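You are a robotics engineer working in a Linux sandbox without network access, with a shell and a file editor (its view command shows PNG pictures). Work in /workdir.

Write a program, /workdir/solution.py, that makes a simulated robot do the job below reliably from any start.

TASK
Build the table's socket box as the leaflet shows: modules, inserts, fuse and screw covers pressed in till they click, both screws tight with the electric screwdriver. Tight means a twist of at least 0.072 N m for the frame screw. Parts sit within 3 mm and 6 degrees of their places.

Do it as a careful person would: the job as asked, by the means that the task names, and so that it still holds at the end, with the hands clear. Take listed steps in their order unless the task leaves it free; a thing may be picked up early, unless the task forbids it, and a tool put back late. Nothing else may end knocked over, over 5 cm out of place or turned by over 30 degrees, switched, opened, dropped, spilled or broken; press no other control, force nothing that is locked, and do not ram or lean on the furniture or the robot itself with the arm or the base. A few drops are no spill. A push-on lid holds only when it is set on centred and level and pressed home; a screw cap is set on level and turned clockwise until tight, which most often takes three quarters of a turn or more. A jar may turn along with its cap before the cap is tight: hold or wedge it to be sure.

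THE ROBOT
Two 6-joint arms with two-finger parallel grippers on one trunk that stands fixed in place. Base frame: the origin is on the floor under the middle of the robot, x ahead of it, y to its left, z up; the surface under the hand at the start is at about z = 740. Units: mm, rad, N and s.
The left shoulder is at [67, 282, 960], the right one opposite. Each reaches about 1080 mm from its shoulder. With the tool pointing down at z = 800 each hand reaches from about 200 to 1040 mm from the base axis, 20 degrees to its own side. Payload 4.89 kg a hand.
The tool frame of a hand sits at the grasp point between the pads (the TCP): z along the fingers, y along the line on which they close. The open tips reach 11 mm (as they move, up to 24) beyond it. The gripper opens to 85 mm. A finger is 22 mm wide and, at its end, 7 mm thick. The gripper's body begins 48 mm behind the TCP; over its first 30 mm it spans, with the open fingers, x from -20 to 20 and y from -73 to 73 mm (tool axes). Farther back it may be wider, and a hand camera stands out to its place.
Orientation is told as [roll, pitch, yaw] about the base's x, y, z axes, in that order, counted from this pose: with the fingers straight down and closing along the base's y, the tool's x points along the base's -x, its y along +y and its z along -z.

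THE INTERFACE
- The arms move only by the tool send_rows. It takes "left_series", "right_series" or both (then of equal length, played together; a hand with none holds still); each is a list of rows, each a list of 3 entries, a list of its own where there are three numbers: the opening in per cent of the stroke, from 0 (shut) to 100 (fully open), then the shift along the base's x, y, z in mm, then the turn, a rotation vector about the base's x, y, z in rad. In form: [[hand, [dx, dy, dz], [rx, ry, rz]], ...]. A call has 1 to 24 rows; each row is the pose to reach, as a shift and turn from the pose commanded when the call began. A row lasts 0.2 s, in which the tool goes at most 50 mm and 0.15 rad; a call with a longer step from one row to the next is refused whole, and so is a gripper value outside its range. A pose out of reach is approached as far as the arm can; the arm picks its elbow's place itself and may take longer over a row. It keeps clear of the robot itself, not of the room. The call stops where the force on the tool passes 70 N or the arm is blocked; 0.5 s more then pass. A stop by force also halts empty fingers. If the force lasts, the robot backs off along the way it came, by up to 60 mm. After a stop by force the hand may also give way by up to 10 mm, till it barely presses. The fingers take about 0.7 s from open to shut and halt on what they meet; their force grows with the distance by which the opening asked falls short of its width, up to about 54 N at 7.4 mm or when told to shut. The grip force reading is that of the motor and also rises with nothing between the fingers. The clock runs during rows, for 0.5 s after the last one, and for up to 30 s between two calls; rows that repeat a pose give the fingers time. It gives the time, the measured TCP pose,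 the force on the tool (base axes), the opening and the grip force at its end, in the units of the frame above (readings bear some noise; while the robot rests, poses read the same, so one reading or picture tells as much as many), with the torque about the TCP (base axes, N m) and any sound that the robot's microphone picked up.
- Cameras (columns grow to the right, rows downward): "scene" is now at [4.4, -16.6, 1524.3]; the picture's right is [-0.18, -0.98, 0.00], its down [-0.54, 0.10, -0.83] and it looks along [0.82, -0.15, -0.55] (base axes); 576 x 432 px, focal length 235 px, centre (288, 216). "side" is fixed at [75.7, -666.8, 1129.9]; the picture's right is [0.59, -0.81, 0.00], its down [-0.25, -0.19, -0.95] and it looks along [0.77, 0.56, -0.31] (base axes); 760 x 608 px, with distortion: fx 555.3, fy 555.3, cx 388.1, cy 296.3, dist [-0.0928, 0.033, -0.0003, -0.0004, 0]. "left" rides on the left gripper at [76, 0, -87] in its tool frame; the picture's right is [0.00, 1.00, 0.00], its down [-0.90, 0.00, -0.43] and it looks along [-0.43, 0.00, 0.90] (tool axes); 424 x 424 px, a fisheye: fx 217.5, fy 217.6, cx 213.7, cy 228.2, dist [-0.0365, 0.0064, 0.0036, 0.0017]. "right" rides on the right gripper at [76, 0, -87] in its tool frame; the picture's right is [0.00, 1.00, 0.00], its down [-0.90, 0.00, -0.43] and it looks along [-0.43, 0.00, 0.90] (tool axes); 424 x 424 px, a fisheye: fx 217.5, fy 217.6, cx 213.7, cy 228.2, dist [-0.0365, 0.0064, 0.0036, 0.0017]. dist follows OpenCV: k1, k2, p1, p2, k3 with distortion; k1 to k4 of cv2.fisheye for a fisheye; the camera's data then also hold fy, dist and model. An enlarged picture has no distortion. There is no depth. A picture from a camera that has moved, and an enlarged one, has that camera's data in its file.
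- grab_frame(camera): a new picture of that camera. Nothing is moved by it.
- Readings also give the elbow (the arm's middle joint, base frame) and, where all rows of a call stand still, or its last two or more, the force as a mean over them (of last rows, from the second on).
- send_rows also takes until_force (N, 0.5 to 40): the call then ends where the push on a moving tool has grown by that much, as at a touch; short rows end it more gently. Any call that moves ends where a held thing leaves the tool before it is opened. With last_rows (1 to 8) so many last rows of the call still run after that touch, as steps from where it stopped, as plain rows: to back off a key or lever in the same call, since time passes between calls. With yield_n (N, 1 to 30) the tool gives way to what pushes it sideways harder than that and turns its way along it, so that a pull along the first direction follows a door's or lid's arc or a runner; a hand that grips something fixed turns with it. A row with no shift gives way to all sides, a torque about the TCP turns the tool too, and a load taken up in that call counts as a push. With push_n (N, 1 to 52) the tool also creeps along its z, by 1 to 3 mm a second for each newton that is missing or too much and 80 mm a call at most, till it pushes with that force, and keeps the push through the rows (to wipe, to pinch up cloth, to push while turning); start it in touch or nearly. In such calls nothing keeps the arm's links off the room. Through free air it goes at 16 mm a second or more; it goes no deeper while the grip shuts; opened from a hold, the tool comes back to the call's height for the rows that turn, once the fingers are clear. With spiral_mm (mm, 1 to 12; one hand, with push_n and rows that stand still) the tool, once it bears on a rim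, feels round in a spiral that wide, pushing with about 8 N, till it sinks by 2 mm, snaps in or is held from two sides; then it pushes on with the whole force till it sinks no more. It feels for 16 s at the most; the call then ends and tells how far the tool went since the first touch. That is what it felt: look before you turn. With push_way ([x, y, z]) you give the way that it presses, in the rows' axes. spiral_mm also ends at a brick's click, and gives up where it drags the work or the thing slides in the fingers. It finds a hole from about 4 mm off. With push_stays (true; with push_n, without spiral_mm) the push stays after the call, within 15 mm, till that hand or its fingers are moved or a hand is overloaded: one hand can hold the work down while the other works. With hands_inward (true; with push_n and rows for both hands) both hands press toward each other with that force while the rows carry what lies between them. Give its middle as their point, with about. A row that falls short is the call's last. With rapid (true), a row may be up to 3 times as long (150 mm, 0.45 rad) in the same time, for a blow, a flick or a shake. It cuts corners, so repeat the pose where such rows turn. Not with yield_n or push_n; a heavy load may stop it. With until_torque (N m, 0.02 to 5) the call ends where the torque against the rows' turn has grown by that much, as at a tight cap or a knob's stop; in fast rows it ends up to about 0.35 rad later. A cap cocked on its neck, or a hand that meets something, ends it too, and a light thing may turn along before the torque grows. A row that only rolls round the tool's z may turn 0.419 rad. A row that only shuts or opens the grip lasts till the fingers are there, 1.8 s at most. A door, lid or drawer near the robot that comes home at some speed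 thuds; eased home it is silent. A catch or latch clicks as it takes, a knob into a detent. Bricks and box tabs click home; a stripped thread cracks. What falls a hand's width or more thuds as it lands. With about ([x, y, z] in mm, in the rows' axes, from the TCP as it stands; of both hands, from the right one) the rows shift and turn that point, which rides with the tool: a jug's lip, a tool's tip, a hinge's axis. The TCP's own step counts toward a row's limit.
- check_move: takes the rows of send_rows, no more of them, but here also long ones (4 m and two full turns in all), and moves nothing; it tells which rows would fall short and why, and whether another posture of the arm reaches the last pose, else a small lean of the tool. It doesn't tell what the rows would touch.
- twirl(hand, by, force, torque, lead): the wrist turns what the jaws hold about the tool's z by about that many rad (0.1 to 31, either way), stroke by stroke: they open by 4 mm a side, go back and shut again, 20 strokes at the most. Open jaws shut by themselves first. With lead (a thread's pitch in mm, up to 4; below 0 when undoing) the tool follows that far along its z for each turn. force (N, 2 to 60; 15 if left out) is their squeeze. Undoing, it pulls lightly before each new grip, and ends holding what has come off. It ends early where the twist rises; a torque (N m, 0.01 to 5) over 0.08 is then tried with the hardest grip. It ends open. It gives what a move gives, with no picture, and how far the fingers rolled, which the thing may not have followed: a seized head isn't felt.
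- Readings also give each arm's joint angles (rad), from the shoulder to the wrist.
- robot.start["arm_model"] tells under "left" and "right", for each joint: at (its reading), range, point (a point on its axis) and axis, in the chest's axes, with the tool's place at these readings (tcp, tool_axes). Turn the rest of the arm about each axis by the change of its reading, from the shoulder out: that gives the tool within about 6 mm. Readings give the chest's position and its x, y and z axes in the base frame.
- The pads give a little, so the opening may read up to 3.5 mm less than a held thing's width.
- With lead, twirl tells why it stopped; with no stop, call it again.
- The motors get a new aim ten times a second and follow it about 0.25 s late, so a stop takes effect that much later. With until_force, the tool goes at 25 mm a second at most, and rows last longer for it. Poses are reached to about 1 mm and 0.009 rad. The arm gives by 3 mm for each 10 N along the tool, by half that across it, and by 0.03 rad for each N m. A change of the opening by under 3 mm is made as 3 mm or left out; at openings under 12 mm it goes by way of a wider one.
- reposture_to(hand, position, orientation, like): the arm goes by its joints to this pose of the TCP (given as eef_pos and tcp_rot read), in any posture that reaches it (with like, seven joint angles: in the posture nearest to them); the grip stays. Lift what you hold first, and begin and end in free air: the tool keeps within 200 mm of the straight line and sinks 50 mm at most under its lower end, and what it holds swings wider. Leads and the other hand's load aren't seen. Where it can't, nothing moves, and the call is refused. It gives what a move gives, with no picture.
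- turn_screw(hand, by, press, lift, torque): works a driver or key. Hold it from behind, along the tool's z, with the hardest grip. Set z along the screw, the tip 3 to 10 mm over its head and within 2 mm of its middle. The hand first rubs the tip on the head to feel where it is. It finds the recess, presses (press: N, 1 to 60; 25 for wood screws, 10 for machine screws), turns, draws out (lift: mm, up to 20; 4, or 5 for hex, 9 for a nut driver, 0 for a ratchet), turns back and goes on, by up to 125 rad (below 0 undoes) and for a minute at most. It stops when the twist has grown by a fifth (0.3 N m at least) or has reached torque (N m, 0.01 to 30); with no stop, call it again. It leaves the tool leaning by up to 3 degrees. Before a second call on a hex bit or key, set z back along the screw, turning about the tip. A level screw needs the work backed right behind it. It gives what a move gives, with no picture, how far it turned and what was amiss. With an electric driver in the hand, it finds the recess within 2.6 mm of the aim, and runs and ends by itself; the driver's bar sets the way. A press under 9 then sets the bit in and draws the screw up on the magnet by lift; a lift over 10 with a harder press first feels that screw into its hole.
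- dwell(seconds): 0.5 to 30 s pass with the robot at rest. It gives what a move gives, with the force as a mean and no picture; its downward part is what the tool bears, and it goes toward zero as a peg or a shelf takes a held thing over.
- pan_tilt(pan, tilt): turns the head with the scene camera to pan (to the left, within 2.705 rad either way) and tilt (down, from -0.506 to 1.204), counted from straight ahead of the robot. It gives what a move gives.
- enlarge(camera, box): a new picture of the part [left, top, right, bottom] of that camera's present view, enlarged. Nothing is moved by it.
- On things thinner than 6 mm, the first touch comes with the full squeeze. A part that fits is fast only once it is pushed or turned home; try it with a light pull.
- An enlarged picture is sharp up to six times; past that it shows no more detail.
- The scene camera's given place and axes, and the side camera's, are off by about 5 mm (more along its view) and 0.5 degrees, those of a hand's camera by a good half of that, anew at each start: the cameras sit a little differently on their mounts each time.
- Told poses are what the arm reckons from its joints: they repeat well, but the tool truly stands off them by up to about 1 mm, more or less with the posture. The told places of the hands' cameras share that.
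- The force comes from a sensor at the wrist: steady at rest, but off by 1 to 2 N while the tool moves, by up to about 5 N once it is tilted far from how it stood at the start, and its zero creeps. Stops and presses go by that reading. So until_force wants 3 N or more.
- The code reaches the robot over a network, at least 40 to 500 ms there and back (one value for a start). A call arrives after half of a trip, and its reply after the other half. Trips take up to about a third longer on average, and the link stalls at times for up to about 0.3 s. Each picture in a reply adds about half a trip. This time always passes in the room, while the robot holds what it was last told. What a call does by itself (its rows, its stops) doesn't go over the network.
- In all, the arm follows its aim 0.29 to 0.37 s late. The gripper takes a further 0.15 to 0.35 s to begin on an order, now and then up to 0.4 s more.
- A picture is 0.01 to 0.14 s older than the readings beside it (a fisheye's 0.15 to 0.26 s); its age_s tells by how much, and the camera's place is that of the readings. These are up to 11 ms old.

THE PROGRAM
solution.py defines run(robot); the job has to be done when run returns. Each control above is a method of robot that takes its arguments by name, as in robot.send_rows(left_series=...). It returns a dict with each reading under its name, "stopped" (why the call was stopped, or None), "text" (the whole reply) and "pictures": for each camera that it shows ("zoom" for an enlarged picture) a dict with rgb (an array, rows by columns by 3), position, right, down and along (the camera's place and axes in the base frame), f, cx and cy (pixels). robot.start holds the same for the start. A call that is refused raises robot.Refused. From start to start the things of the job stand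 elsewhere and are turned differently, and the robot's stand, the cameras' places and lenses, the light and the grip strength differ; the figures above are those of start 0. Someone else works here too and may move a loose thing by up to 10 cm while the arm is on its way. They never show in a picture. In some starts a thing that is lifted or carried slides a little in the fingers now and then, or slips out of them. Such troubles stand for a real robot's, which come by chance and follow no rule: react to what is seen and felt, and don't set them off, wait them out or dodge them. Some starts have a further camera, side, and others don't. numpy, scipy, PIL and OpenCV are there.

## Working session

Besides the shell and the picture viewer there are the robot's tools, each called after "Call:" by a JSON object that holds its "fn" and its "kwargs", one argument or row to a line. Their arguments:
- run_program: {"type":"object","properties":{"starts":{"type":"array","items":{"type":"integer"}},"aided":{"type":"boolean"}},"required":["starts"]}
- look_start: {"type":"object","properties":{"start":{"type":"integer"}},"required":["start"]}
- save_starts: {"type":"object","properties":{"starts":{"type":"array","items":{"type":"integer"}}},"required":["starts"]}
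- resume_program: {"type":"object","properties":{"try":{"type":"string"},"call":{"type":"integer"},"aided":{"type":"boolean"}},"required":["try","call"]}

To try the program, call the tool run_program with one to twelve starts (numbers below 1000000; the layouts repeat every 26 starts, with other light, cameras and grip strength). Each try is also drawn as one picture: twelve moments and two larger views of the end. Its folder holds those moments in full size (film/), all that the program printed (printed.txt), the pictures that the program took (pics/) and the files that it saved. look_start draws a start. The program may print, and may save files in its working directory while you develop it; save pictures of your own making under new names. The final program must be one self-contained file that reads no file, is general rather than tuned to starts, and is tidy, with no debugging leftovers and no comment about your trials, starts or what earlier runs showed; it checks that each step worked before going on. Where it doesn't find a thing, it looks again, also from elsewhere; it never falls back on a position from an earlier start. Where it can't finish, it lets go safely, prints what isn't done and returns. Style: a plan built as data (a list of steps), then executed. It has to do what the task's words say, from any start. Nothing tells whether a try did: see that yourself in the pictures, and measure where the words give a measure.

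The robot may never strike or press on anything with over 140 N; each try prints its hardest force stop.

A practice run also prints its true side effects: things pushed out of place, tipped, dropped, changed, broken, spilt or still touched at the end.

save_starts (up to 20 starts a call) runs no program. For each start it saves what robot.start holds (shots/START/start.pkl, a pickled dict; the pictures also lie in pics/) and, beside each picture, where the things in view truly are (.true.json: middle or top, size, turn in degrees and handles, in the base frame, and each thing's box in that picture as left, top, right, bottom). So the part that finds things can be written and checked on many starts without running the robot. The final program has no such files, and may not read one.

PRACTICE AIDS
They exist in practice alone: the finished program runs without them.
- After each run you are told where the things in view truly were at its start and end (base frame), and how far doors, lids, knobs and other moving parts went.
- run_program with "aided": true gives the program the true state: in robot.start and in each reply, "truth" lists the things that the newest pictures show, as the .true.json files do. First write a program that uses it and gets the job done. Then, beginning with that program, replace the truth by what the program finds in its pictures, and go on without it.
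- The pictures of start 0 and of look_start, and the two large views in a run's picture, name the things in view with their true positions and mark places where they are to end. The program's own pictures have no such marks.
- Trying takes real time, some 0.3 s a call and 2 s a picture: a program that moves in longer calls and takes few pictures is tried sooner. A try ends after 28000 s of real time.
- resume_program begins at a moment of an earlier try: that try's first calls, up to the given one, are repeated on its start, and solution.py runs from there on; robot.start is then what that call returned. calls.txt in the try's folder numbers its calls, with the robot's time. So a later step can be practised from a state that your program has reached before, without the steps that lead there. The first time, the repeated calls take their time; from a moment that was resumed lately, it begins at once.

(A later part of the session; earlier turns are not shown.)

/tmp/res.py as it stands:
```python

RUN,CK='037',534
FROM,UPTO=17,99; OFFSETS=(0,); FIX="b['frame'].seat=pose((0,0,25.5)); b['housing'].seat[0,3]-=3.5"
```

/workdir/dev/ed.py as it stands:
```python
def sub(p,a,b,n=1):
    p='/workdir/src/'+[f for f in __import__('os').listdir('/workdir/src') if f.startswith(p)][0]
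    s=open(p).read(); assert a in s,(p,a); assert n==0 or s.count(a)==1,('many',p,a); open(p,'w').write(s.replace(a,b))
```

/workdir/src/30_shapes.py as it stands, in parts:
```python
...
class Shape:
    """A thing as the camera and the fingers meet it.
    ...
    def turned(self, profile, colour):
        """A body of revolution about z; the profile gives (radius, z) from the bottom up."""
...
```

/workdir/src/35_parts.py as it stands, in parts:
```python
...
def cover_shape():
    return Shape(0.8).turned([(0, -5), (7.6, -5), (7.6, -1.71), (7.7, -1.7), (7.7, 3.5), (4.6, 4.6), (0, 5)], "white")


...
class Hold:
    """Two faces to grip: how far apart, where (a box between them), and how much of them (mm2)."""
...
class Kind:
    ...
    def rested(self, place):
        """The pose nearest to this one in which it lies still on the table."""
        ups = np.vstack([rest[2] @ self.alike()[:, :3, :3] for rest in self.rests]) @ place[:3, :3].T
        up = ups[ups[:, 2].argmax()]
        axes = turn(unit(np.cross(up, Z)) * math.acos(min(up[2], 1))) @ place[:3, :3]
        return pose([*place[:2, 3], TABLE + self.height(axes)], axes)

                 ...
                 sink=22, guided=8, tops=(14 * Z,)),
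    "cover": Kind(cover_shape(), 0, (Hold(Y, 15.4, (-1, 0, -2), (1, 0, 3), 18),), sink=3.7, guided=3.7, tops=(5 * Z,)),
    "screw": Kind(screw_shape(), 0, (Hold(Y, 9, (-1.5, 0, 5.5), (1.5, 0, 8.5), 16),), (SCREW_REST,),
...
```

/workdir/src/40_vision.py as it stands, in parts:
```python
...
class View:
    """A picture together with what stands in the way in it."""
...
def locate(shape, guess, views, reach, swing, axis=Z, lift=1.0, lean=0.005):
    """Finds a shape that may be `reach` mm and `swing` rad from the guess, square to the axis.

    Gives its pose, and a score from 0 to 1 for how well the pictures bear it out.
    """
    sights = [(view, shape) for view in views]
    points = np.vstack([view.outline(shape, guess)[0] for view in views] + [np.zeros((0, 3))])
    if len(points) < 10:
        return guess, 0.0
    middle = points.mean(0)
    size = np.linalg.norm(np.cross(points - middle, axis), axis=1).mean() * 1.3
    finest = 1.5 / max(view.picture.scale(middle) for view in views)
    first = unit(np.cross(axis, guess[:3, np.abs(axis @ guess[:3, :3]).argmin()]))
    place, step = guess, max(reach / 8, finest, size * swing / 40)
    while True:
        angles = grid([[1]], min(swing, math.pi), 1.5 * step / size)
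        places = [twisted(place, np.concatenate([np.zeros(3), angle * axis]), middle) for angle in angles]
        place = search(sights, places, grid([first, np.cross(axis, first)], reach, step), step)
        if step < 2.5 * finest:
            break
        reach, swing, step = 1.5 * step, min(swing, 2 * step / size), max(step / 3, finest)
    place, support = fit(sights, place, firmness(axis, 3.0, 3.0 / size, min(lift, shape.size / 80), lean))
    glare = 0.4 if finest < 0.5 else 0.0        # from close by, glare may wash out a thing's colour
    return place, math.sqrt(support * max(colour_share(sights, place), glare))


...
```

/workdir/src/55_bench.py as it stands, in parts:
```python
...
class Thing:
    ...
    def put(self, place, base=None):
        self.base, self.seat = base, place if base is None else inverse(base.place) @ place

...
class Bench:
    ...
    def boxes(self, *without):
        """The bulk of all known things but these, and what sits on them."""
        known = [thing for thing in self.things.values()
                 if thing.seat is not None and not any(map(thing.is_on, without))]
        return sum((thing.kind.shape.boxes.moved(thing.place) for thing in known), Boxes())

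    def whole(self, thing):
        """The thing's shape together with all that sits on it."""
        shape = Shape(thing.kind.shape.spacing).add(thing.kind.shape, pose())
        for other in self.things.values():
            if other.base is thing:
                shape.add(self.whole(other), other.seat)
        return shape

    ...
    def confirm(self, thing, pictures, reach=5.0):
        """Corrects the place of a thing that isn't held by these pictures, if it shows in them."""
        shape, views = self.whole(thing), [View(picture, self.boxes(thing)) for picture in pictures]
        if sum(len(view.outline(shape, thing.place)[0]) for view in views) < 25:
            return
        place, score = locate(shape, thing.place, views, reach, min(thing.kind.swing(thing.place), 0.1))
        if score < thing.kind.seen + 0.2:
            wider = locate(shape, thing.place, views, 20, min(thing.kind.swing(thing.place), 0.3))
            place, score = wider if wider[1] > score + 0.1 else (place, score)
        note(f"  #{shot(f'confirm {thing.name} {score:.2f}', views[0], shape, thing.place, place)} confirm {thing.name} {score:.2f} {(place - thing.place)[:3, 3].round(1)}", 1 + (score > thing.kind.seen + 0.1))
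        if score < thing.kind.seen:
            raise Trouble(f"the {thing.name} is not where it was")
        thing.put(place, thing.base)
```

```bash
cd /workdir && cat src/70_skills.py src/80_plan.py; cat dev/r2.py dev/res.sh dev/mk.sh dev/ed.py
```

```text
# ----------------------------------------------------------------------------
# Handling: taking things, setting them down and lining them up
# ----------------------------------------------------------------------------

HOVER = 6.0     # how high a part waits over its place while the camera lines it up


def highest(boxes):
    return boxes.corners()[..., 2].max()


def take(bench, thing, move):
    """Takes the thing in the planned grasp and lifts it clear."""
    arm, grasp, shape = bench.arms[move.side], move.grasp, thing.kind.shape
    thing.put(move.source, thing.base)
    tool = thing.place @ grasp.tools
    hover = highest(bench.whole(thing).boxes.moved(thing.place)) + HOVER - balls_floor(tool, grasp_balls(grasp.widths))
    bench.spread(arm, grasp.widths + SPARE)
    bench.travel(arm, shifted(tool, hover * Z))
    middle = point_of(thing.place, shape.middle) if shape.size < 100 else point_of(tool, (0, 0, 20))
    bench.confirm(thing, [arm.photo(middle, shape.size / 2 + 8)])
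    tool = thing.place @ grasp.tools
    arm.reach(shifted(tool, hover * Z))
    floor = balls_floor(tool, hand_balls(grasp.widths + SPARE)) - TABLE
    if hover < HOVER + NIP + 0.5 and floor > 5:     # for so slight a hold, a touch of the top tells the height
        arm.grip(0)
        met = arm.touch(HOVER + 5, 0.8)
        if met is None:
            raise Trouble(f"the fingers don't meet the {thing.name}")
        error = met - tip_length(0) - highest(shape.boxes.moved(thing.place))
        note(f"  top touch {error:.2f}", 2)
        thing.put(shifted(thing.place, error * Z), thing.base)
        tool = shifted(tool, error * Z)
        arm.reach(shifted(tool, hover * Z))
        arm.grip(grasp.widths + SPARE)
    met = arm.touch(hover + (floor + 6) * (floor < 5), force=4)
    note(f"  take: touched {met and round(met + floor - tool[2, 3], 1)} floor {floor:.1f} force {arm.force.round(0)}", 2)
    if floor < 5 and met and abs(met + floor - tool[2, 3]) < 2:     # so near the table, its touch tells the height best
        thing.put(shifted(thing.place, (met + floor - tool[2, 3]) * Z))
        arm.reach(thing.place @ grasp.tools)
    elif met or floor < 5:
        raise Trouble(f"the fingers did not get down to the {thing.name}")
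    width = arm.grip(0)
    note(f"  take: width {width:.1f} force {arm.force.round(0)} seat {(inverse(arm.tool) @ thing.place - inverse(grasp.tools))[:3, 3].round(1)}", 2)
    if abs(width - grasp.widths) > min(2.5, grasp.widths / 2):
        arm.grip(grasp.widths + SPARE)
        raise Trouble(f"the fingers missed the {thing.name}")
    lift = 10 + (thing.kind.sink if thing.base else 0)
    thing.base, thing.seat, arm.held = arm, inverse(grasp.tools), thing
    arm.rise(lift, 5)


def see_held(bench, arm, pictures):
    """Finds how the held thing sits between the fingers, in which it may have slid."""
    thing = arm.held
    shape, views, before = bench.whole(thing), [View(picture, bench.boxes(thing)) for picture in pictures], thing.place
    place, support = locate_held(shape, before, views)
    note(f"  #{shot(f'held {thing.name} {support:.2f}', views[-1], shape, before, place)} held {support:.2f} {((place - before)[:3, 3] @ arm.tool[:3, :3]).round(1)} {np.degrees(turn_vector(place[:3, :3] @ before[:3, :3].T) @ arm.tool[:3, 1]):.1f} {true_of(arm, thing, place)}", 1 + (support > thing.kind.seen + 0.1 and gap(place, before)[0] < 1.5))
    if support < thing.kind.seen - 0.15:
        raise Trouble(f"the {thing.name} does not show between the fingers")
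    thing.put(place, arm)


def let_go(bench, arm, base=None):
    thing, balls = arm.held, grasp_balls(round(arm.opening))
    thing.put(thing.place, base)
    arm.held = None
    arm.grip(arm.opening + SPARE)
    arm.rise(highest(bench.whole(thing).boxes.moved(thing.place)) + 2 * HOVER - balls_floor(arm.tool, balls))


def set_down(bench, arm, target):
    """Stands the held thing on the table."""
    thing, over, shape = arm.held, shifted(target, 10 * Z), arm.held.kind.shape
    bench.travel(arm, over @ inverse(thing.seat))
    with suppress(Trouble):
        see_held(bench, arm, [arm.photo(point_of(thing.place, shape.middle), shape.size / 2 + 10)])
    arm.reach(over @ inverse(thing.seat), 5)
    touched = arm.feel(20, 1.2)
    note(f"  set down {touched} {thing.place[2, 3] - target[2, 3]:.1f}", 2)
    if not touched:
        raise Trouble(f"the {thing.name} did not come down on the table")
    let_go(bench, arm)
    thing.put(thing.kind.rested(thing.place))


def shove(bench, thing):
    """Pushes a thing that lies too near others to be gripped out into the open, with the shut fingers."""
    boxes, balls, body = bench.boxes(thing), hand_balls(0), thing.kind.shape.boxes.moved(thing.place).points(8)
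    middle, best = body.mean(0), (np.inf, None)
    for way in heading(np.radians(np.arange(0, 360, 15))):
        path = np.arange(0, 200, 10)[:, None] * way
        passing = boxes.distance(body + path[:, None]).min(1)
        path = path[np.minimum.accumulate(passing) > min(passing[0], 3) - 1.5]
        room = np.minimum(boxes.distance(middle + path + 20 * Z), bench.top.inland(middle + path))
        steps = np.argmax(room - 0.15 * path @ way)
        axes = leanings()[np.abs(np.sin(2 * np.arccos((leanings()[:, :, 1] @ way).clip(-1, 1)))) < 0.1]
        hands = balls[:, :3] @ axes.swapaxes(1, 2)
        floors = (hands[..., 2] - balls[:, 3]).min(1)
        low = hands[..., 2] - balls[:, 3] - floors[:, None] < body[:, 2].max() - TABLE
        back = np.where(low, hands @ way + balls[:, 3], -99).max(1) + ((middle - body) @ way).max() + 3
        aside = np.cross(way, Z)
        tools = pose(middle * (1, 1, 0) + (TABLE + 1.5 - floors)[:, None] * Z - back[:, None] * way
                     - (tip_length(0) * axes[:, :, 2] @ aside)[:, None] * aside, axes)
        for side in SIDES if steps else ():
            costs = pose_costs(side, shifted(tools, path[:steps + 1, None]), balls, boxes).max(0)
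            costs += (0.15 * path[steps] @ way - room[steps]) / 20
            best = min(best, (costs.min(), (side, tools[costs.argmin()], path[steps])), key=lambda pair: pair[0])
    if best[1] is None:
        raise Trouble(f"no hand gets at the {thing.name}")
    side, tool, shift = best[1]
    note(f"shove {thing.name} {side} {shift.round(0)} cost {best[0]:.2f}")
    arm, hover = bench.arms[side], body[:, 2].max() - TABLE + HOVER
    bench.spread(arm, 0)
    bench.travel(arm, shifted(tool, hover * Z))
    if arm.touch(hover + 8, force=4) is None or arm.tool[2, 3] > tool[2, 3] + 1:
        raise Trouble(f"the fingers did not get down beside the {thing.name}")
    arm.rise(1)
    arm.line(shifted(arm.aim, shift + 3 * unit(shift)), 5, until_force=10)
    thing.put(shifted(thing.place, (arm.tool - tool)[:3, 3] * (1, 1, 0) - 3 * unit(shift)))
    arm.reach(shifted(arm.aim, -3 * unit(shift)))
    arm.rise(hover + HOVER)


def fetch(bench, thing, goal, last=None):
    """Gets the thing into a hand that can bring it to the goal; gives that arm and the goal for it."""
    if isinstance(thing.base, Arm):
        return thing.base, goal
    for _ in range(5):
        if thing.base is None:
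            bench.inspect(thing)
        move = plan_move(bench, thing, goal, last)
        if move is None:
            shove(bench, thing)
            continue
        note(f"{thing.name}: {describe(move)}")
        arm = bench.arms[move.side]
        take(bench, thing, move)
        if move.arrives:
            return arm, move.target
        set_down(bench, arm, move.target)
    raise Trouble(f"the {thing.name} can't be brought to its place")


def bring_near(bench, thing, limit):
    """If an arm has to stretch farther than the limit for some part of the thing, it is set down nearer."""
    def farthest(places):
        points = np.abs(apply(places, thing.kind.shape.boxes.points(40))[..., :2])
        return np.linalg.norm(points - np.abs(ARM_BASE[:2]), axis=-1).max(-1)

    bench.inspect(thing)
    if farthest(thing.place) < limit:
        return
    places, room = free_places(bench, thing, [UPRIGHT], np.arange(-2, 3) * 0.1)
    costs = (np.maximum(farthest(places) - (limit - 70), 0) + 2 * np.maximum(35 - room, 0)
             + 0.1 * np.linalg.norm((places - thing.place)[..., :3, 3], axis=-1) + np.where(room < 10, np.inf, 0))
    goal = places[np.unravel_index(costs.argmin(), costs.shape)]
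    note(f"bring near {thing.name} {farthest(thing.place):.0f} > {farthest(goal):.0f} at {goal[:2, 3]} cost {costs.min():.0f}")
    if np.isfinite(costs.min()) and farthest(goal) < farthest(thing.place):
        set_down(bench, *fetch(bench, thing, goal))
        bench.inspect(thing)


def choose_place(bench, housing):
    bring_near(bench, housing, 965)


def line_up(bench, arm, base, seat):
    """Holds the thing at this seat on the base, by what the hand's camera shows of both."""
    thing, root, shape = arm.held, base.root, arm.held.kind.shape
    bench.travel(arm, base.place @ seat @ inverse(thing.seat))
    for _ in range(4):
        foot = thing.place[:3, 3] - thing.kind.height(UPRIGHT) * Z
        pictures = [arm.photo(foot, min(shape.size / 2, 40) + 22)]
        if shape.size > 100:
            pictures.append(arm.photo(point_of(thing.place, shape.middle), 70))
        see_held(bench, arm, pictures)
        bench.confirm(root, pictures, 4.0)
        if base is not root:
            sights = [(View(pictures[0], bench.boxes(base)), bench.whole(base))]
            place, support = fit(sights, base.place, firmness(Z, 0.3, 0.5 / base.kind.shape.size, 0.05, 0.001), (5, 3, 2))
            note(f"  base {support:.2f} {(place - base.place)[:3, 3].round(1)}", 2)
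            base.put(place, base.base)
        distance, angle = gap(base.place @ seat, thing.place)
        note(f"  line up {(base.place @ seat - thing.place)[:3, 3].round(2)} {angle:.3f}", 2)
        arm.reach(base.place @ seat @ inverse(thing.seat))
        if distance < 1.5 and angle < 0.02:
            return


def aim_bit(bench, arm, base, seat):
    """Holds the driver at this seat on the base. Its body hides the bit from the hand's camera,
    so a touch beside the place tells the bit's height, and the head's camera the rest."""
    driver, root, ground, target = arm.held, base.root, base.base or base, base.place @ seat
    aside = math.copysign(13, (inverse(ground.place) @ target)[0, 3]) * ground.place[:3, 0]
    bench.travel(arm, shifted(target, aside + HOVER * Z) @ inverse(driver.seat))
    if arm.touch(35) is None:
        raise Trouble(f"the bit does not meet the {ground.name}")
    error = highest(ground.kind.shape.boxes.moved(ground.place)) - driver.place[2, 3]
    note(f"  bit height {error:.1f}")
    driver.put(shifted(driver.place, error * Z), arm)
    arm.reach(shifted(target, aside) @ inverse(driver.seat))
    arm.reach(target @ inverse(driver.seat))
    picture = bench.head.photo(target[:3, 3] + 20 * Z, arm)
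    view = View(picture, bench.boxes(root))
    place, score = locate(bench.whole(root), root.place, [view], 24, 0.02, lift=0.1)
    note(f"  #{shot(f'head {root.name} {score:.2f}', view, bench.whole(root), root.place, place)} head {root.name} {score:.2f} {(place - root.place)[:3, 3].round(1)}", 1 + (score > 0.6))
    picture.place = shifted(picture.place, (target - place @ inverse(root.place) @ target)[:3, 3])
    place, support = locate(driver.kind.shape, driver.place, [View(picture)], 10, 0, lift=0.1)
    note(f"  #{shot(f'head driver {support:.2f}', View(picture), driver.kind.shape, driver.place, place)} head driver {support:.2f} {(place - driver.place)[:3, 3].round(1)} {(1000 * turn_vector(place[:3, :3] @ driver.place[:3, :3].T)).round(0)}", 1)
    if min(score, support) < 0.4:
        raise Trouble(f"the driver and the {root.name} don't show together")
    driver.put(shifted(driver.place, (place - driver.place)[:3, 3]), arm)
    arm.reach(target @ inverse(driver.seat))


# ----------------------------------------------------------------------------
# Assembling: putting parts in, pressing them home and driving the screws
# ----------------------------------------------------------------------------

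def put_in(bench, thing, base, seat):
    """Puts the thing into its place on the base, as far as it goes lightly."""
    kind = thing.kind
    if thing.base is base:
        return
    goal = shifted(base.place @ seat, (kind.sink - kind.guided) * Z)
    arm, target = fetch(bench, thing, goal)
    seat = seat @ inverse(goal) @ target
    (aim_bit if thing.name == "driver" else line_up)(bench, arm, base, shifted(seat, (kind.sink + HOVER) * Z))

    def sunk():
        return kind.sink - (inverse(base.place @ seat) @ thing.place)[2, 3]

    depths = np.arange(1, kind.sink - sunk() + 2, 0.5)
    room = clearance(arm.side, shifted(arm.tool, -depths[:, None] * Z), grasp_balls(round(arm.opening)), bench.boxes(thing))
    deepest = sunk() + depths[np.argmax(np.append(room, 0) < 1) - 1]
    arm.heard = ""
    touched = arm.feel(deepest - sunk())
    note(f"  in: touched {touched} sunk {sunk():.1f} of {deepest:.1f} force {arm.force.round(0)} {arm.heard}")
    stalls = 0
    while sunk() < max(0.6 * kind.guided - 1.5, kind.guided - 7):
        if stalls == 2:
            raise Trouble(f"the {thing.name} does not go in")
        before = arm.tool
        arm.push(8, **({"spiral_mm": 3} if stalls else {}))
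        stalls += before[2, 3] - arm.tool[2, 3] < 1
        note(f"  push {stalls}: sunk {sunk():.1f} moved {(arm.tool - before)[:3, 3].round(1)} {(arm.stopped or '')[30:60]} {arm.heard}")
    thing.clicked = "snap" in arm.heard
    standing = shifted(seat, (kind.sink - sunk()) * Z)
    base.root.put(shifted(base.root.place, (thing.place - base.place @ standing)[:3, 3] * (1, 1, 0)))
    let_go(bench, arm, base)
    thing.seat = standing if kind.tops else seat


def finger_on(bench, thing, point):
    """An arm and its pose for pressing with the finger tips on this point of the thing."""
    balls, axes = hand_balls(thing.kind.pressing), thing.place[:3, :3] @ leanings()
    tips = balls[:28, :3] @ axes.swapaxes(1, 2)
    low = tips[..., 2] < tips[..., 2].min(1, keepdims=True) + 0.5
    touch = (tips * low[..., None]).sum(1) / low.sum(1)[:, None] - 1.5 * Z
    tools = pose(point_of(thing.place, point) - touch, axes)
    square = np.abs(leanings()[:, :2, 1]).max(1) > 0.99
    costs = {arm: pose_costs(side, shifted(tools, 2.5 * Z), balls, bench.boxes(), 2) + np.where(square, 0, np.inf)
             + 0.1 * (arm.aim[0, 3] < 500) + 0.05 * np.abs(Posture(side, tools).roll - Posture(side, arm.aim).roll)
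             for side, arm in bench.arms.items()}
    arm = min(costs, key=lambda arm: costs[arm].min())
    if not np.isfinite(costs[arm].min()):
        raise Trouble(f"no finger gets to the {thing.name}")
    return arm, tools[costs[arm].argmin()]


def press(bench, thing, seat):
    """Presses the thing home with the finger tips, ever harder, till it clicks or is down."""
    kind, standing = thing.kind, thing.seat[2, 3] - seat[2, 3]
    home = shifted(thing.seat, -standing * Z)
    for point in kind.tops:
        thing.seat = home
        arm, tool = finger_on(bench, thing, point)
        thing.seat = shifted(home, standing * Z)
        over = highest(kind.shape.boxes.moved(thing.place)) + HOVER - point_of(thing.base.place @ home, point)[2]
        bench.spread(arm, kind.pressing)
        bench.travel(arm, shifted(tool, over * Z))
        arm.heard = ""
        touched = arm.feel(over + 6)
        height = first = arm.tool[2, 3] - tool[2, 3]
        for force in (20, 30, 40, 52) if touched else ():
            arm.push(force)
            height = arm.tool[2, 3] - tool[2, 3]
            thing.clicked |= "snap" in arm.heard
            if height < 1.5 and (thing.clicked or not kind.clicks):
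                break
        note(f"  press {arm.side} lean {np.degrees(np.arccos(-tool[2, 2])):.0f}: first {first:.1f}, at {touched and force} N {height:.1f} {arm.force.round(0)} {arm.heard}")
        arm.reach(shifted(tool, over * Z))
        if not touched:
            thing.put(None)
            raise Trouble(f"the {thing.name} is not in its place")
        if height > 2.2 or kind.clicks and not thing.clicked:
            raise Trouble(f"the {thing.name} does not go home")
    thing.seat = home


def fit_in(bench, thing, base, seat):
    put_in(bench, thing, base, seat)
    press(bench, thing, seat)


def find_left_pocket(bench, carrier):
    """Tells the carrier's pockets apart, which look alike: an insert comes to rest higher in its own, on the catch."""
    insert, seats = bench[LEFT_INSERTS[carrier.name]], [pose((x, 0, 12)) for x in (-POCKET_X, POCKET_X)]
    carrier.keyed = False
    bring_near(bench, carrier, 905)
    goal = shifted(carrier.place @ seats[0], 5 * Z)
    arm, target = fetch(bench, insert, goal, nips_of(insert.kind))
    heights = []
    for seat in seats:
        line_up(bench, arm, carrier, shifted(seat @ inverse(goal) @ target, (insert.kind.sink + HOVER) * Z))
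        over = arm.aim
        heights.append(None if arm.touch(insert.kind.sink + HOVER - 5) else arm.touch(8, 0.6))
        if heights[-1] is None:
            raise Trouble(f"the {insert.name} does not go into the {carrier.name}")
        note(f"  pocket {heights[-1]:.2f} {insert.place[2, 3] - (carrier.place @ seat)[2, 3]:.2f} {arm.heard}")
        arm.reach(over)
    set_down(bench, arm, nearest_stop(bench, arm))
    if not 0.6 < abs(heights[0] - heights[1]) < 2.2:
        raise Trouble(f"the pockets of the {carrier.name} can't be told apart")
    carrier.put(carrier.place @ carrier.alike()[np.argmax(heights)])
    carrier.keyed = True


def fit_carrier(bench, carrier, base, seat):
    if carrier.base is not base:
        find_left_pocket(bench, carrier)
    fit_in(bench, carrier, base, seat)


# Where the bit feels for a screw's recess; the head's camera tells least about the way ahead.
SEARCH = [(x, y, 0) for y in (0, 1.5, -1.5) for x in (0, -2, 2, -4, 4, -6, 6)[:5 if y else 7]]


def driver_over(screw):
    """The driver's poses over the screw's head, at every heading."""
    return pose(point_of(screw.place, (0, 0, 9.5 + HOVER))) @ screw.kind.alike()


def take_driver(bench, driver):
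    """Takes the driver from its stand, in a grasp with which the arm gets to both screws."""
    grasps, boxes = grasps_of(driver.kind), bench.boxes(driver)
    stages = [driver.place[None], shifted(driver.place, driver.kind.sink * Z)[None]]
    stages += [driver_over(bench[name]) for name in ("screw 1", "screw 2")]
    costs = {side: grasps.costs * 4 + sum(grasp_costs(side, places, grasps, boxes).min(0) for places in stages)
             for side in SIDES}
    side = min(costs, key=lambda side: costs[side].min())
    if not np.isfinite(costs[side].min()):
        raise Trouble("no arm gets both to the driver and to the screws")
    move = Move(side, grasps[costs[side].argmin()], driver.place, driver.place, True, costs[side].min())
    note(f"driver: {describe(move)}")
    take(bench, driver, move)


def draw_out(arm, free_force, free_torque):
    """Lifts the bit out of a screw. The twist that is left clamps it there, so the hand yields to that while it pulls lightly."""
    lowest = arm.tool[2, 3]
    for k in range(30):
        pull, twist = (free_force - arm.force)[2], (arm.torque - free_torque)[2]
        note(f"    draw {arm.tool[2, 3] - lowest:.1f} pull {pull:.1f} twist {twist:.2f}", 2)
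        if arm.tool[2, 3] > lowest + RECESS and pull < 2.5:
            return
        lift, spin = np.clip(0.45 * (4.5 + k / 10 - pull), -1, 5), np.clip(0.025 * twist, -0.008, 0.008)
        arm.line(twisted(arm.aim, np.concatenate([lift * Z, spin * Z]), arm.aim[:3, 3]))
    raise Trouble("the bit sticks in the screw")


def tighten(bench, screw, base, seat):
    """Presses the driver's bit into the screw. That starts the motor, and its clutch clicks once the screw is tight."""
    driver = bench["driver"]
    if not isinstance(driver.base, Arm):
        take_driver(bench, driver)
    arm, places = driver.base, driver_over(screw)
    tools = places @ inverse(driver.seat)
    costs = (pose_costs(arm.side, tools, grasp_balls(round(arm.opening)), bench.boxes(driver))
             + 0.1 * np.abs(Posture(arm.side, tools).roll - Posture(arm.side, arm.aim).roll))
    hover = inverse(screw.place) @ places[costs.argmin()]
    aim_bit(bench, arm, screw, hover)
    aimed, head = arm.aim, point_of(screw.place, (0, 0, 9.5))[2]
    for nudge in SEARCH:
        arm.reach(shifted(aimed, nudge))
        arm.heard, free = "", (arm.force, arm.torque)
        at = (driver.place - screw.place)[:2, 3]
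        arm.touch(HOVER + 13, 0.8)
        depth = head - driver.place[2, 3]
        for k in range(5 if 1 < depth < 7.3 else 0):
            arm.push(12, rows=8)
            if "click" in arm.heard:
                break
        height = driver.place[2, 3] - point_of(base.place @ seat, (0, 0, 9.5 - RECESS))[2]
        note(f"  tighten nudge {nudge} at {at.round(1)} depth {depth:.1f} height {height:.1f} {arm.heard} {arm.force}")
        draw_out(arm, *free)
        arm.reach(shifted(aimed, nudge))
        if "click" in arm.heard and abs(height) < 2.5:
            screw.seat = shifted(screw.seat, (seat - screw.seat)[2, 3] * Z)
            return
    raise Trouble(f"the {screw.name} does not tighten")


def empty_hand(bench, arm):
    """Lifts the hand out of a trouble, and puts down what it still holds."""
    thing = arm.held
    if thing and arm.grip(0) < min(hold.width for hold in thing.kind.holds) / 2:
        arm.held = None
        thing.put(None)
    with suppress(Trouble):
        arm.rise(30 if arm.tool[2, 3] < TABLE + 150 else 0)
    if arm.held is bench["driver"]:
        put_in(bench, arm.held, bench["stand"], DRIVER_SEAT)
    elif arm.held:
        set_down(bench, arm, nearest_stop(bench, arm))


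# ----------------------------------------------------------------------------
# The plan
# ----------------------------------------------------------------------------

@dataclass
class Step:
    """One step of the job: a skill, the thing that it works on, and where on which other thing that belongs."""
    skill: callable
    thing: str
    base: str = None
    seat: np.ndarray = None

    def __str__(self):
        return f"{self.skill.__name__.replace('_', ' ')} the {self.thing}"

    def perform(self, bench):
        self.skill(bench, bench[self.thing], *([bench[self.base], self.seat] if self.base else []))


PLAN = [
    Step(choose_place, "housing"),
    Step(fit_in, "inlet", "housing", pose((-SLOT_X, 0, 7), turn(math.pi * Z))),
    Step(fit_in, "grommet", "housing", pose((SLOT_X, 0, 7))),
    Step(fit_in, "switch", "housing", pose((BAYS[0], 0, 10))),
    Step(fit_in, "mains 1", "housing", pose((BAYS[1], 0, 10))),
    Step(fit_in, "mains 2", "housing", pose((BAYS[2], 0, 10))),
    Step(fit_in, "charger", "housing", pose((BAYS[3], 0, 10))),
    Step(fit_carrier, "grey carrier", "housing", pose((BAYS[4], 0, 10))),
    Step(fit_carrier, "beige carrier", "housing", pose((BAYS[5], 0, 10))),
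    Step(fit_in, "fuse", "switch", pose((FUSE_X, 0, 14))),
    Step(fit_in, "blue insert", "grey carrier", pose((-POCKET_X, 0, 12))),
    Step(fit_in, "yellow insert", "grey carrier", pose((POCKET_X, 0, 12))),
    Step(fit_in, "purple insert", "beige carrier", pose((-POCKET_X, 0, 12))),
    Step(fit_in, "green insert", "beige carrier", pose((POCKET_X, 0, 12))),
    Step(fit_in, "frame", "housing", pose((0, 0, 25.5))),
    Step(put_in, "screw 1", "frame", pose((-SCREW_X, 0, 3.9))),
    Step(put_in, "screw 2", "frame", pose((SCREW_X, 0, 3.9))),
    Step(tighten, "screw 1", "frame", pose((-SCREW_X, 0, -0.3))),
    Step(tighten, "screw 2", "frame", pose((SCREW_X, 0, -0.3))),
    Step(put_in, "driver", "stand", DRIVER_SEAT),
    Step(fit_in, "cover 1", "frame", pose((-SCREW_X, 0, 10.5))),
    Step(fit_in, "cover 2", "frame", pose((SCREW_X, 0, 10.5))),
]
OFFSETS = (0, 0, 60, -60, 30, -30)     # from how far aside the table is looked over, at each attempt


def carry_out(bench, step):
    """Does the step; after a trouble, with emptied hands and a new look at the table, it tries again."""
    for attempt, offset in enumerate(OFFSETS):
        try:
            if attempt or bench.top is None:
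                for arm in bench.arms.values():
                    empty_hand(bench, arm)
                bench.survey(offset)
            step.perform(bench)
            return True
        except Trouble as trouble:
            print(f"{step}: {trouble}")
    return False
VERBOSE=1
def run(robot):
    b=restore(robot,RUN,CK) if RUN else Bench(Counting(robot))
    if 'FIX' in globals(): exec(FIX)
    for k,st in list(enumerate(PLAN))[FROM:UPTO]:
        if b.top is not None: checkpoint(b,f'{k} {st}')
        if not carry_out(b,st): break
    checkpoint(b,'end')
# usage: res.sh file RUN CK [extra python]
cd /workdir; (echo; echo "RUN,CK='$2',$3"; echo "$4") > /tmp/res.py; sh dev/mk.sh $1 /tmp/res.py
cd /workdir; cat src/*.py "$@" > solution.py; python3 -c "import solution"
def sub(p,a,b,n=1):
    p='/workdir/src/'+[f for f in __import__('os').listdir('/workdir/src') if f.startswith(p)][0]
    s=open(p).read(); assert a in s,(p,a); assert n==0 or s.count(a)==1,('many',p,a); open(p,'w').write(s.replace(a,b))
```

```bash
cd /workdir && cat > /tmp/e.py <<'EOF'
exec(open('/workdir/dev/ed.py').read())
sub('35','''Shape(0.8).turned([(0, -5), (7.6, -5), (7.6, -1.71), (7.7, -1.7), (7.7, 3.5), (4.6, 4.6), (0, 5)], "white")''','''Shape(0.8).turned([(0, -5), (8, -5), (8, 3.5), (4.8, 4.9), (0, 5.5)], "white")''')
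sub('35','''Hold(Y, 15.4, (-1, 0, -2), (1, 0, 3), 18),), sink=3.7, guided=3.7, tops=(5 * Z,))''','''Hold(Y, 16, (-1, 0, -2), (1, 0, 3), 18),), sink=3.7, guided=3.7, tops=(5.5 * Z,))''')
sub('55','''        shape, views = self.whole(thing), [View(picture, self.boxes(thing)) for picture in pictures]
        if sum(''','''        if thing.base is None:
            thing.put(thing.kind.rested(thing.place))
        shape, views = self.whole(thing), [View(picture, self.boxes(thing)) for picture in pictures]
        if sum(''')
sub('40','''min(lift, shape.size / 80), lean))''','''min(lift, shape.size / 80), min(lean, 0.6 / shape.size)))''')
EOF
python3 /tmp/e.py && sh dev/res.sh dev/r2.py 043 606 "FROM,UPTO=20,99; OFFSETS=(0,); VERBOSE=2"
```

```text
(no output)
```

Call:
{"fn": "resume_program", "kwargs": {
  "try": "runs/043_start6",
  "call": 606,
  "aided": true
}}

```text
start 6: the program ran to its end; ended at 1325 s after 65 calls; force stops 0; side effects: none; picture: runs/044_start6/film.png
truly, at the start (base frame, mm): socket box housing middle [796.0, 59.0, 760.0], turned -94.0 degrees; power inlet middle [922.0, -59.0, 753.0], turned 177.0 degrees; cable grommet middle [709.0, -197.0, 753.0], turned -30.0 degrees; trim frame middle [710.0, 50.0, 745.0], turned -90.0 degrees; switch module middle [854.0, 348.0, 763.0], turned -163.0 degrees; mains module middle [669.0, 453.0, 762.0], turned 22.0 degrees; mains module middle [919.0, 504.0, 762.0], turned -17.0 degrees; charger module middle [888.0, 236.0, 762.0], turned 167.0 degrees; grey jack carrier middle [756.0, 309.0, 762.0], turned 27.0 degrees; beige jack carrier middle [751.0, 417.0, 762.0], turned -163.0 degrees; blue network insert middle [657.0, -360.0, 747.0], turned 164.0 degrees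; yellow network insert middle [653.0, 29.0, 747.0], turned 171.0 degrees; purple video insert middle [746.0, -362.0, 747.0], turned 128.0 degrees; green audio insert middle [909.0, -5.0, 747.0], turned -148.0 degrees; fuse carrier middle [729.0, -267.0, 746.0], turned 6.0 degrees; frame screw middle [655.0, -110.0, 744.0], turned -58.0 degrees
truly, at the end (base frame, mm): socket box housing middle [795.0, 59.0, 760.0], turned -93.0 degrees; power inlet middle [805.0, 232.0, 767.0], turned 87.0 degrees; cable grommet middle [785.0, -114.0, 767.0], turned -94.0 degrees; trim frame middle [795.0, 59.0, 785.0], turned -93.0 degrees; switch module middle [803.0, 181.0, 771.0], turned -93.0 degrees; mains module middle [800.0, 133.0, 770.0], turned -93.0 degrees; mains module middle [797.0, 84.0, 770.0], turned -93.0 degrees; charger module middle [794.0, 35.0, 770.0], turned 87.0 degrees; grey jack carrier middle [791.0, -14.0, 770.0], turned -93.0 degrees; beige jack carrier middle [788.0, -63.0, 770.0], turned 87.0 degrees; blue network insert middle [791.0, -4.0, 782.0], turned -93.0 degrees; yellow network insert middle [790.0, -25.0, 782.0], turned 87.0 degrees; purple video insert middle [788.0, -53.0, 782.0], turned -93.0 degrees; green audio insert middle [787.0, -74.0, 782.0], turned -93.0 degrees; fuse carrier middle [802.0, 170.0, 784.0], turned -168.0 degrees; frame screw middle [804.0, 214.0, 785.0], turned -1.0 degrees
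ck 606 20 fit in the cover 1
  #0 inspect cover 1 0.98 [ 1.3 -0.6 -0. ] 
cover 1: r w16 30>30 c1.3
  #1 confirm cover 1 0.98 [-0.7  0.5  0.3]
  take: touched -0.3 floor 2.3 force [-1.  0.  0.]
  take: width 15.8 force [-1. -0. -1.] seat [ 0.1 -0.6 -0.4]
  #2 held 0.95 [-0.1 -0.1 -0.2] 0.0 true-est [ -2.3   0.8 -20.2] tilt 0/0
  #3 confirm housing 0.81 [-1.2  0.6 -1.1]
  base 0.92 [-0.  -0.4  0. ]
  line up [-1.86  0.29 -0.6 ] 0.005
  #4 held 0.96 [ 0.1  0.  -0.1] 0.0 true-est [ -0.4  -0.1 -19.4] tilt 0/0
  #5 confirm housing 0.85 [-0.  -0.1 -0.2]
  base 0.95 [0. 0. 0.]
  line up [ 0.15 -0.64  0.99] 0.006
  in: touched False sunk 2.4 of 3.9 force [-2. -0.  1.] 
  press left lean 0: first 1.3, at 20 N -0.4 [-6.  2. 19.] heard: snap
ck 639 21 fit in the cover 2
  #6 inspect cover 2 0.98 [ 0.1 -0.8  0.1] 
cover 2: r w16 0>0 c0.5
  #7 confirm cover 2 0.89 [-0.2  0.5  0.3]
  take: touched -0.7 floor 3.0 force [-0.  1.  0.]
  take: width 15.8 force [-0.  1. -1.] seat [-0.7  0.2 -0.1]
  #8 held 0.73 [-0.7 -0.1 -0.5] 0.0 
  #9 confirm housing 0.65 [ 0.1 -1.1 -0.7]
  base 0.77 [-0.3  0.3  0. ]
  line up [-0.62 -2.16 -1.17] 0.007
  #10 held 0.74 [-0.  -0.  -0.1] 0.0 
  #11 confirm housing 0.61 [-0.3 -0.2 -0.8]
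  base 0.85 [-0.   0.2 -0. ]
  line up [ 0.23 -0.06  0.27] 0.009
  in: touched True sunk 1.4 of 4.1 force [-0.  0.  1.] 
  press right lean 0: first 1.7, at 30 N 0.2 [-6. -4. 30.] heard: snap
ck 671 end
```

View /workdir/runs/044_start6/film.png

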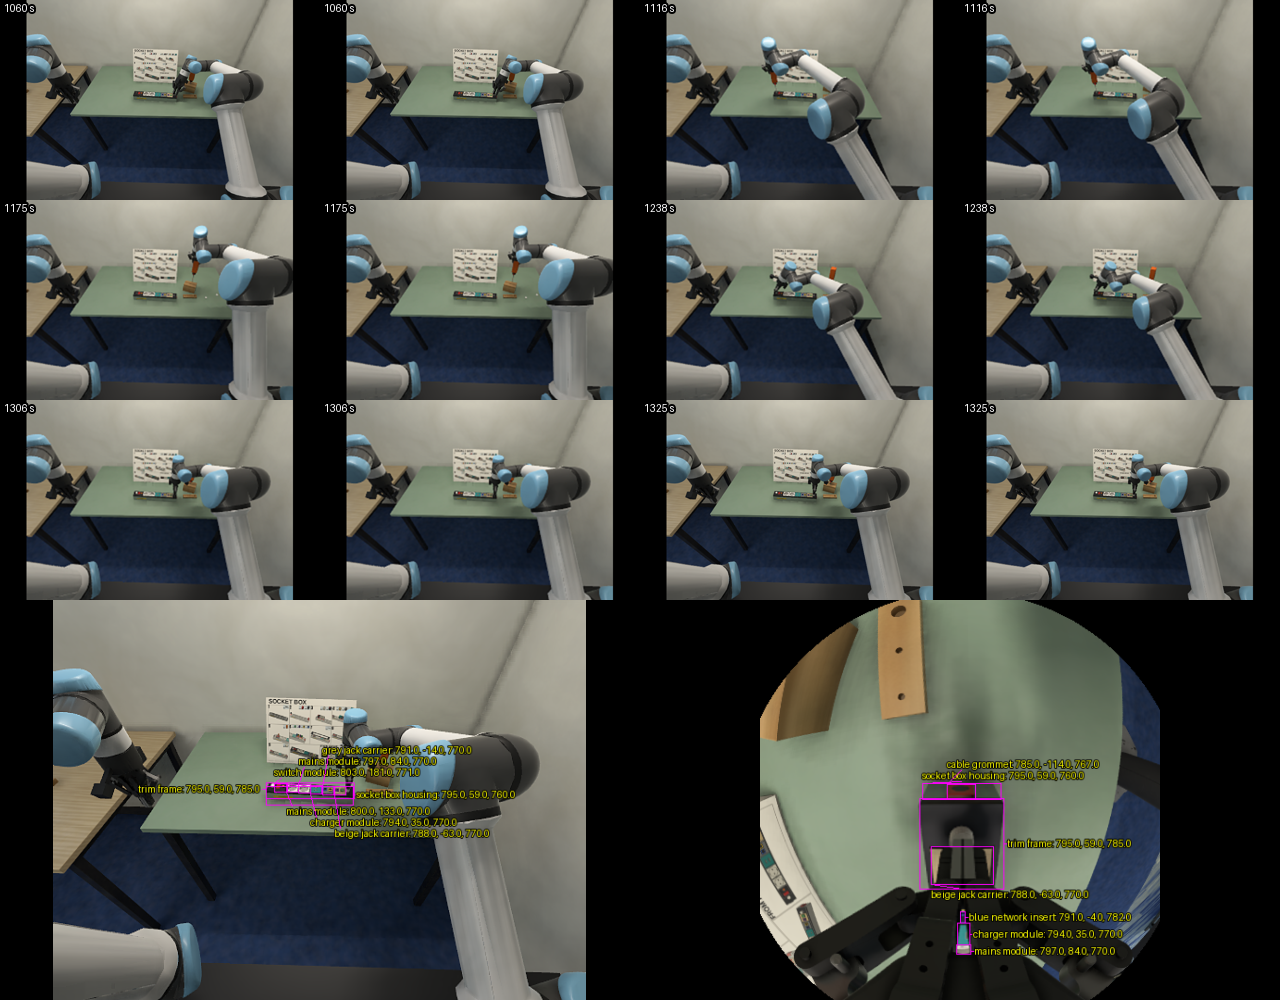

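```bash
cd /workdir && ls runs/044_start6 runs/044_start6/film | head -70; cat runs/044_start6/*.txt | head -5; cat dev/lib.py dev/d.py | head -120
```

```text
runs/044_start6:
calls.txt
ck606.pkl
ck639.pkl
ck671.pkl
d000.jpg
d000.pkl
d001.jpg
d001.pkl
d002.jpg
d002.pkl
d003.jpg
d003.pkl
d004.jpg
d004.pkl
d005.jpg
d005.pkl
d006.jpg
d006.pkl
d007.jpg
d007.pkl
d008.jpg
d008.pkl
d009.jpg
d009.pkl
d010.jpg
d010.pkl
d011.jpg
d011.pkl
film
film.png
pics
printed.txt
solution.py
trace.txt

runs/044_start6/film:
00_1060s.png
01_1060s.png
02_1116s.png
03_1116s.png
04_1175s.png
05_1175s.png
06_1238s.png
07_1238s.png
08_1306s.png
09_1306s.png
10_1325s.png
11_1325s.png
1 1.5 s send_rows
2 3.7 s send_rows
3 6.1 s send_rows
4 6.2 s enlarge
5 6.7 s enlarge
import glob,pickle,sys,json,os,time
exec('\n'.join(open(f).read() for f in sorted(glob.glob('/workdir/src/*.py'))))
np.set_printoptions(suppress=True,precision=2,linewidth=170)
def pic(d): return Picture(d['rgb'],d['place'],d['f'],d['centre'],d['tool'],d['opening'])
def load(folder):
    d=pickle.load(open(folder+'/data.pkl','rb'))
    return [pic(p) for p in d['survey']],{s:[pic(p) for p in v] for s,v in d['fingers'].items()}
def sheet(ims,cols,out='/workdir/pics/m.png',size=None,rot=False,labels=None):
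    ims=[np.ascontiguousarray(i[::-1,::-1] if rot else i) for i in ims]
    if size: ims=[cv2.resize(i,(size,int(size*i.shape[0]/i.shape[1])),interpolation=cv2.INTER_AREA if size<i.shape[1] else cv2.INTER_CUBIC) for i in ims]
    H=max(i.shape[0] for i in ims);W=max(i.shape[1] for i in ims)
    M=np.zeros(((len(ims)+cols-1)//cols*H,cols*W,3),np.uint8)
    for k,im in enumerate(ims):
        if labels: im=im.copy(); cv2.putText(im,str(labels[k]),(3,12),0,0.4,(255,255,0),1)
        M[k//cols*H:k//cols*H+im.shape[0],k%cols*W:k%cols*W+im.shape[1]]=im
    cv2.imwrite(out,M[:,:,::-1])
def truths(s):
    T={}
    for f in glob.glob(f'/workdir/shots/{s}/pics/*.true.json'):
        for t in json.load(open(f))['things']: T[(t['name'],tuple(t['centre']))]=t
    return list(T.values())
def draw(view,shape,place,im=None,k=2,col=(255,255,0),gamma=1):
    if im is None: im=cv2.resize((255*(view.picture.rgb/255.)**gamma).astype('u1'),None,fx=k,fy=k,interpolation=cv2.INTER_CUBIC)
    pts,ac,w=view.outline(shape,place)
    for p,ww in zip(view.picture.project(pts),w):
        cv2.circle(im,tuple(np.round(((p+.5)*k-.5)*8).astype(int)),6,col if ww>0.5 else (0,255,255),-1,cv2.LINE_AA,3)
    return im
NAMES={'socket':'housing','power':'inlet','cable':'grommet','trim':'frame','switch':'switch','mains':'mains','charger':'charger','grey':'grey carrier','beige':'beige carrier','blue':'blue insert','yellow':'yellow insert','purple':'purple insert','green':'green insert','fuse':'fuse','frame':'screw','screw':'cover'}
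def true_pose(t):
    name=NAMES[t['name'].split()[0]]; k=KINDS[name]; yaw=math.radians(t['yaw'])+(math.pi if t['tilt']>45 else 0)
    R=turn(yaw*Z)@k.rests[0]
    return name,pose([*t['centre'][:2],TABLE+k.height(k.rests[0])],R)
def fix_of(p):
    q=Picture(p.rgb,inverse(p.tool)@p.place,p.f,p.centre,pose(),p.opening)
    v=View(q); v.blockers=Boxes(); S=[(v,finger_shape())]
    g=search(S,[pose()],grid([X,Y,Z],9,0.9),0.9)
    g,sup=fit(S,g,firmness(Z,3,0.004,3,0.004),expected=pose())
    return inverse(q.place)@inverse(g)@q.place,sup
def survey_of(s):
    f=f'/workdir/dev/survey{s}.pkl'
    if not os.path.exists(f):
        S,F=load(f'/workdir/runs/013_start{s}')
        for i,side in enumerate(SIDES):
            fix,sup=fix_of(F[side][0]); print(s,side,fix[:3,3],round(sup,2))
            for p in S[6*i:6*i+6]: p.place=p.place@fix
        pickle.dump([dict(rgb=p.rgb,place=p.place,f=p.f,centre=p.centre,tool=p.tool,opening=p.opening) for p in S],open(f,'wb'))
    S=[pic(d) for d in pickle.load(open(f,'rb'))]
    for i in (0,6):
        w=np.median(np.vstack([p.rgb[120:300:4,120:300:4].reshape(-1,3) for p in S[i:i+6]]),0)+3
        for p in S[i:i+6]: p.table=w
    return S
def closeups(folder):
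    places,out=pickle.load(open(folder+'/data.pkl','rb'))
    return places,[(n,side,Picture(**d)) for n,side,d in out]
def kind_of(n): return KINDS[n.rstrip(' 12')]
def others_of(places,*names): return sum((kind_of(n).shape.boxes.moved(P) for n,P in places.items() if n not in names and P is not None),Boxes())
def replay(run,n):
    d=pickle.load(open(glob.glob(f'/workdir/runs/{run}*')[-1]+f'/d{n:03d}.pkl','rb'))
    v=View(Picture(**d['picture'])); v.blockers=Boxes(*d['blockers']); s=Shape(1); s.edges,s.spots,s.colours,s.boxes=d['edges'].astype(float),d['spots'].astype(float),d['colours'],Boxes(*d['boxes'])
    return v,s,d['guess'],d['place'],d['label']
import sys,glob,cv2,numpy as np,os
run=sorted(glob.glob('/workdir/runs/*'),key=os.path.getmtime)[-1] if sys.argv[1]=='-' else glob.glob(f'/workdir/runs/{sys.argv[1]}*')[-1]
fs=sorted(glob.glob(run+'/d*.jpg')); ids=[]
for a in sys.argv[2].split(','):
    ids+=list(range(int(a.split(':')[0]),int(a.split(':')[1])+1)) if ':' in a else [int(a)]
ims=[cv2.imread(fs[i]) for i in ids if i<len(fs)]; size=int(sys.argv[3]) if len(sys.argv)>3 else 400; cols=min(len(ims),1600//size)
M=np.zeros(((len(ims)+cols-1)//cols*size,cols*size,3),'u1')
for k,im in enumerate(ims): M[k//cols*size:(k//cols+1)*size,k%cols*size:(k%cols+1)*size]=cv2.resize(im,(size,size),interpolation=cv2.INTER_AREA)
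cv2.imwrite('/workdir/pics/m.png',M)
```

```bash
cd /workdir && sh dev/res.sh dev/r2.py '' 0 "FROM,UPTO=0,99; OFFSETS=(0,0,60); VERBOSE=0"
```

```text
(no output)
```

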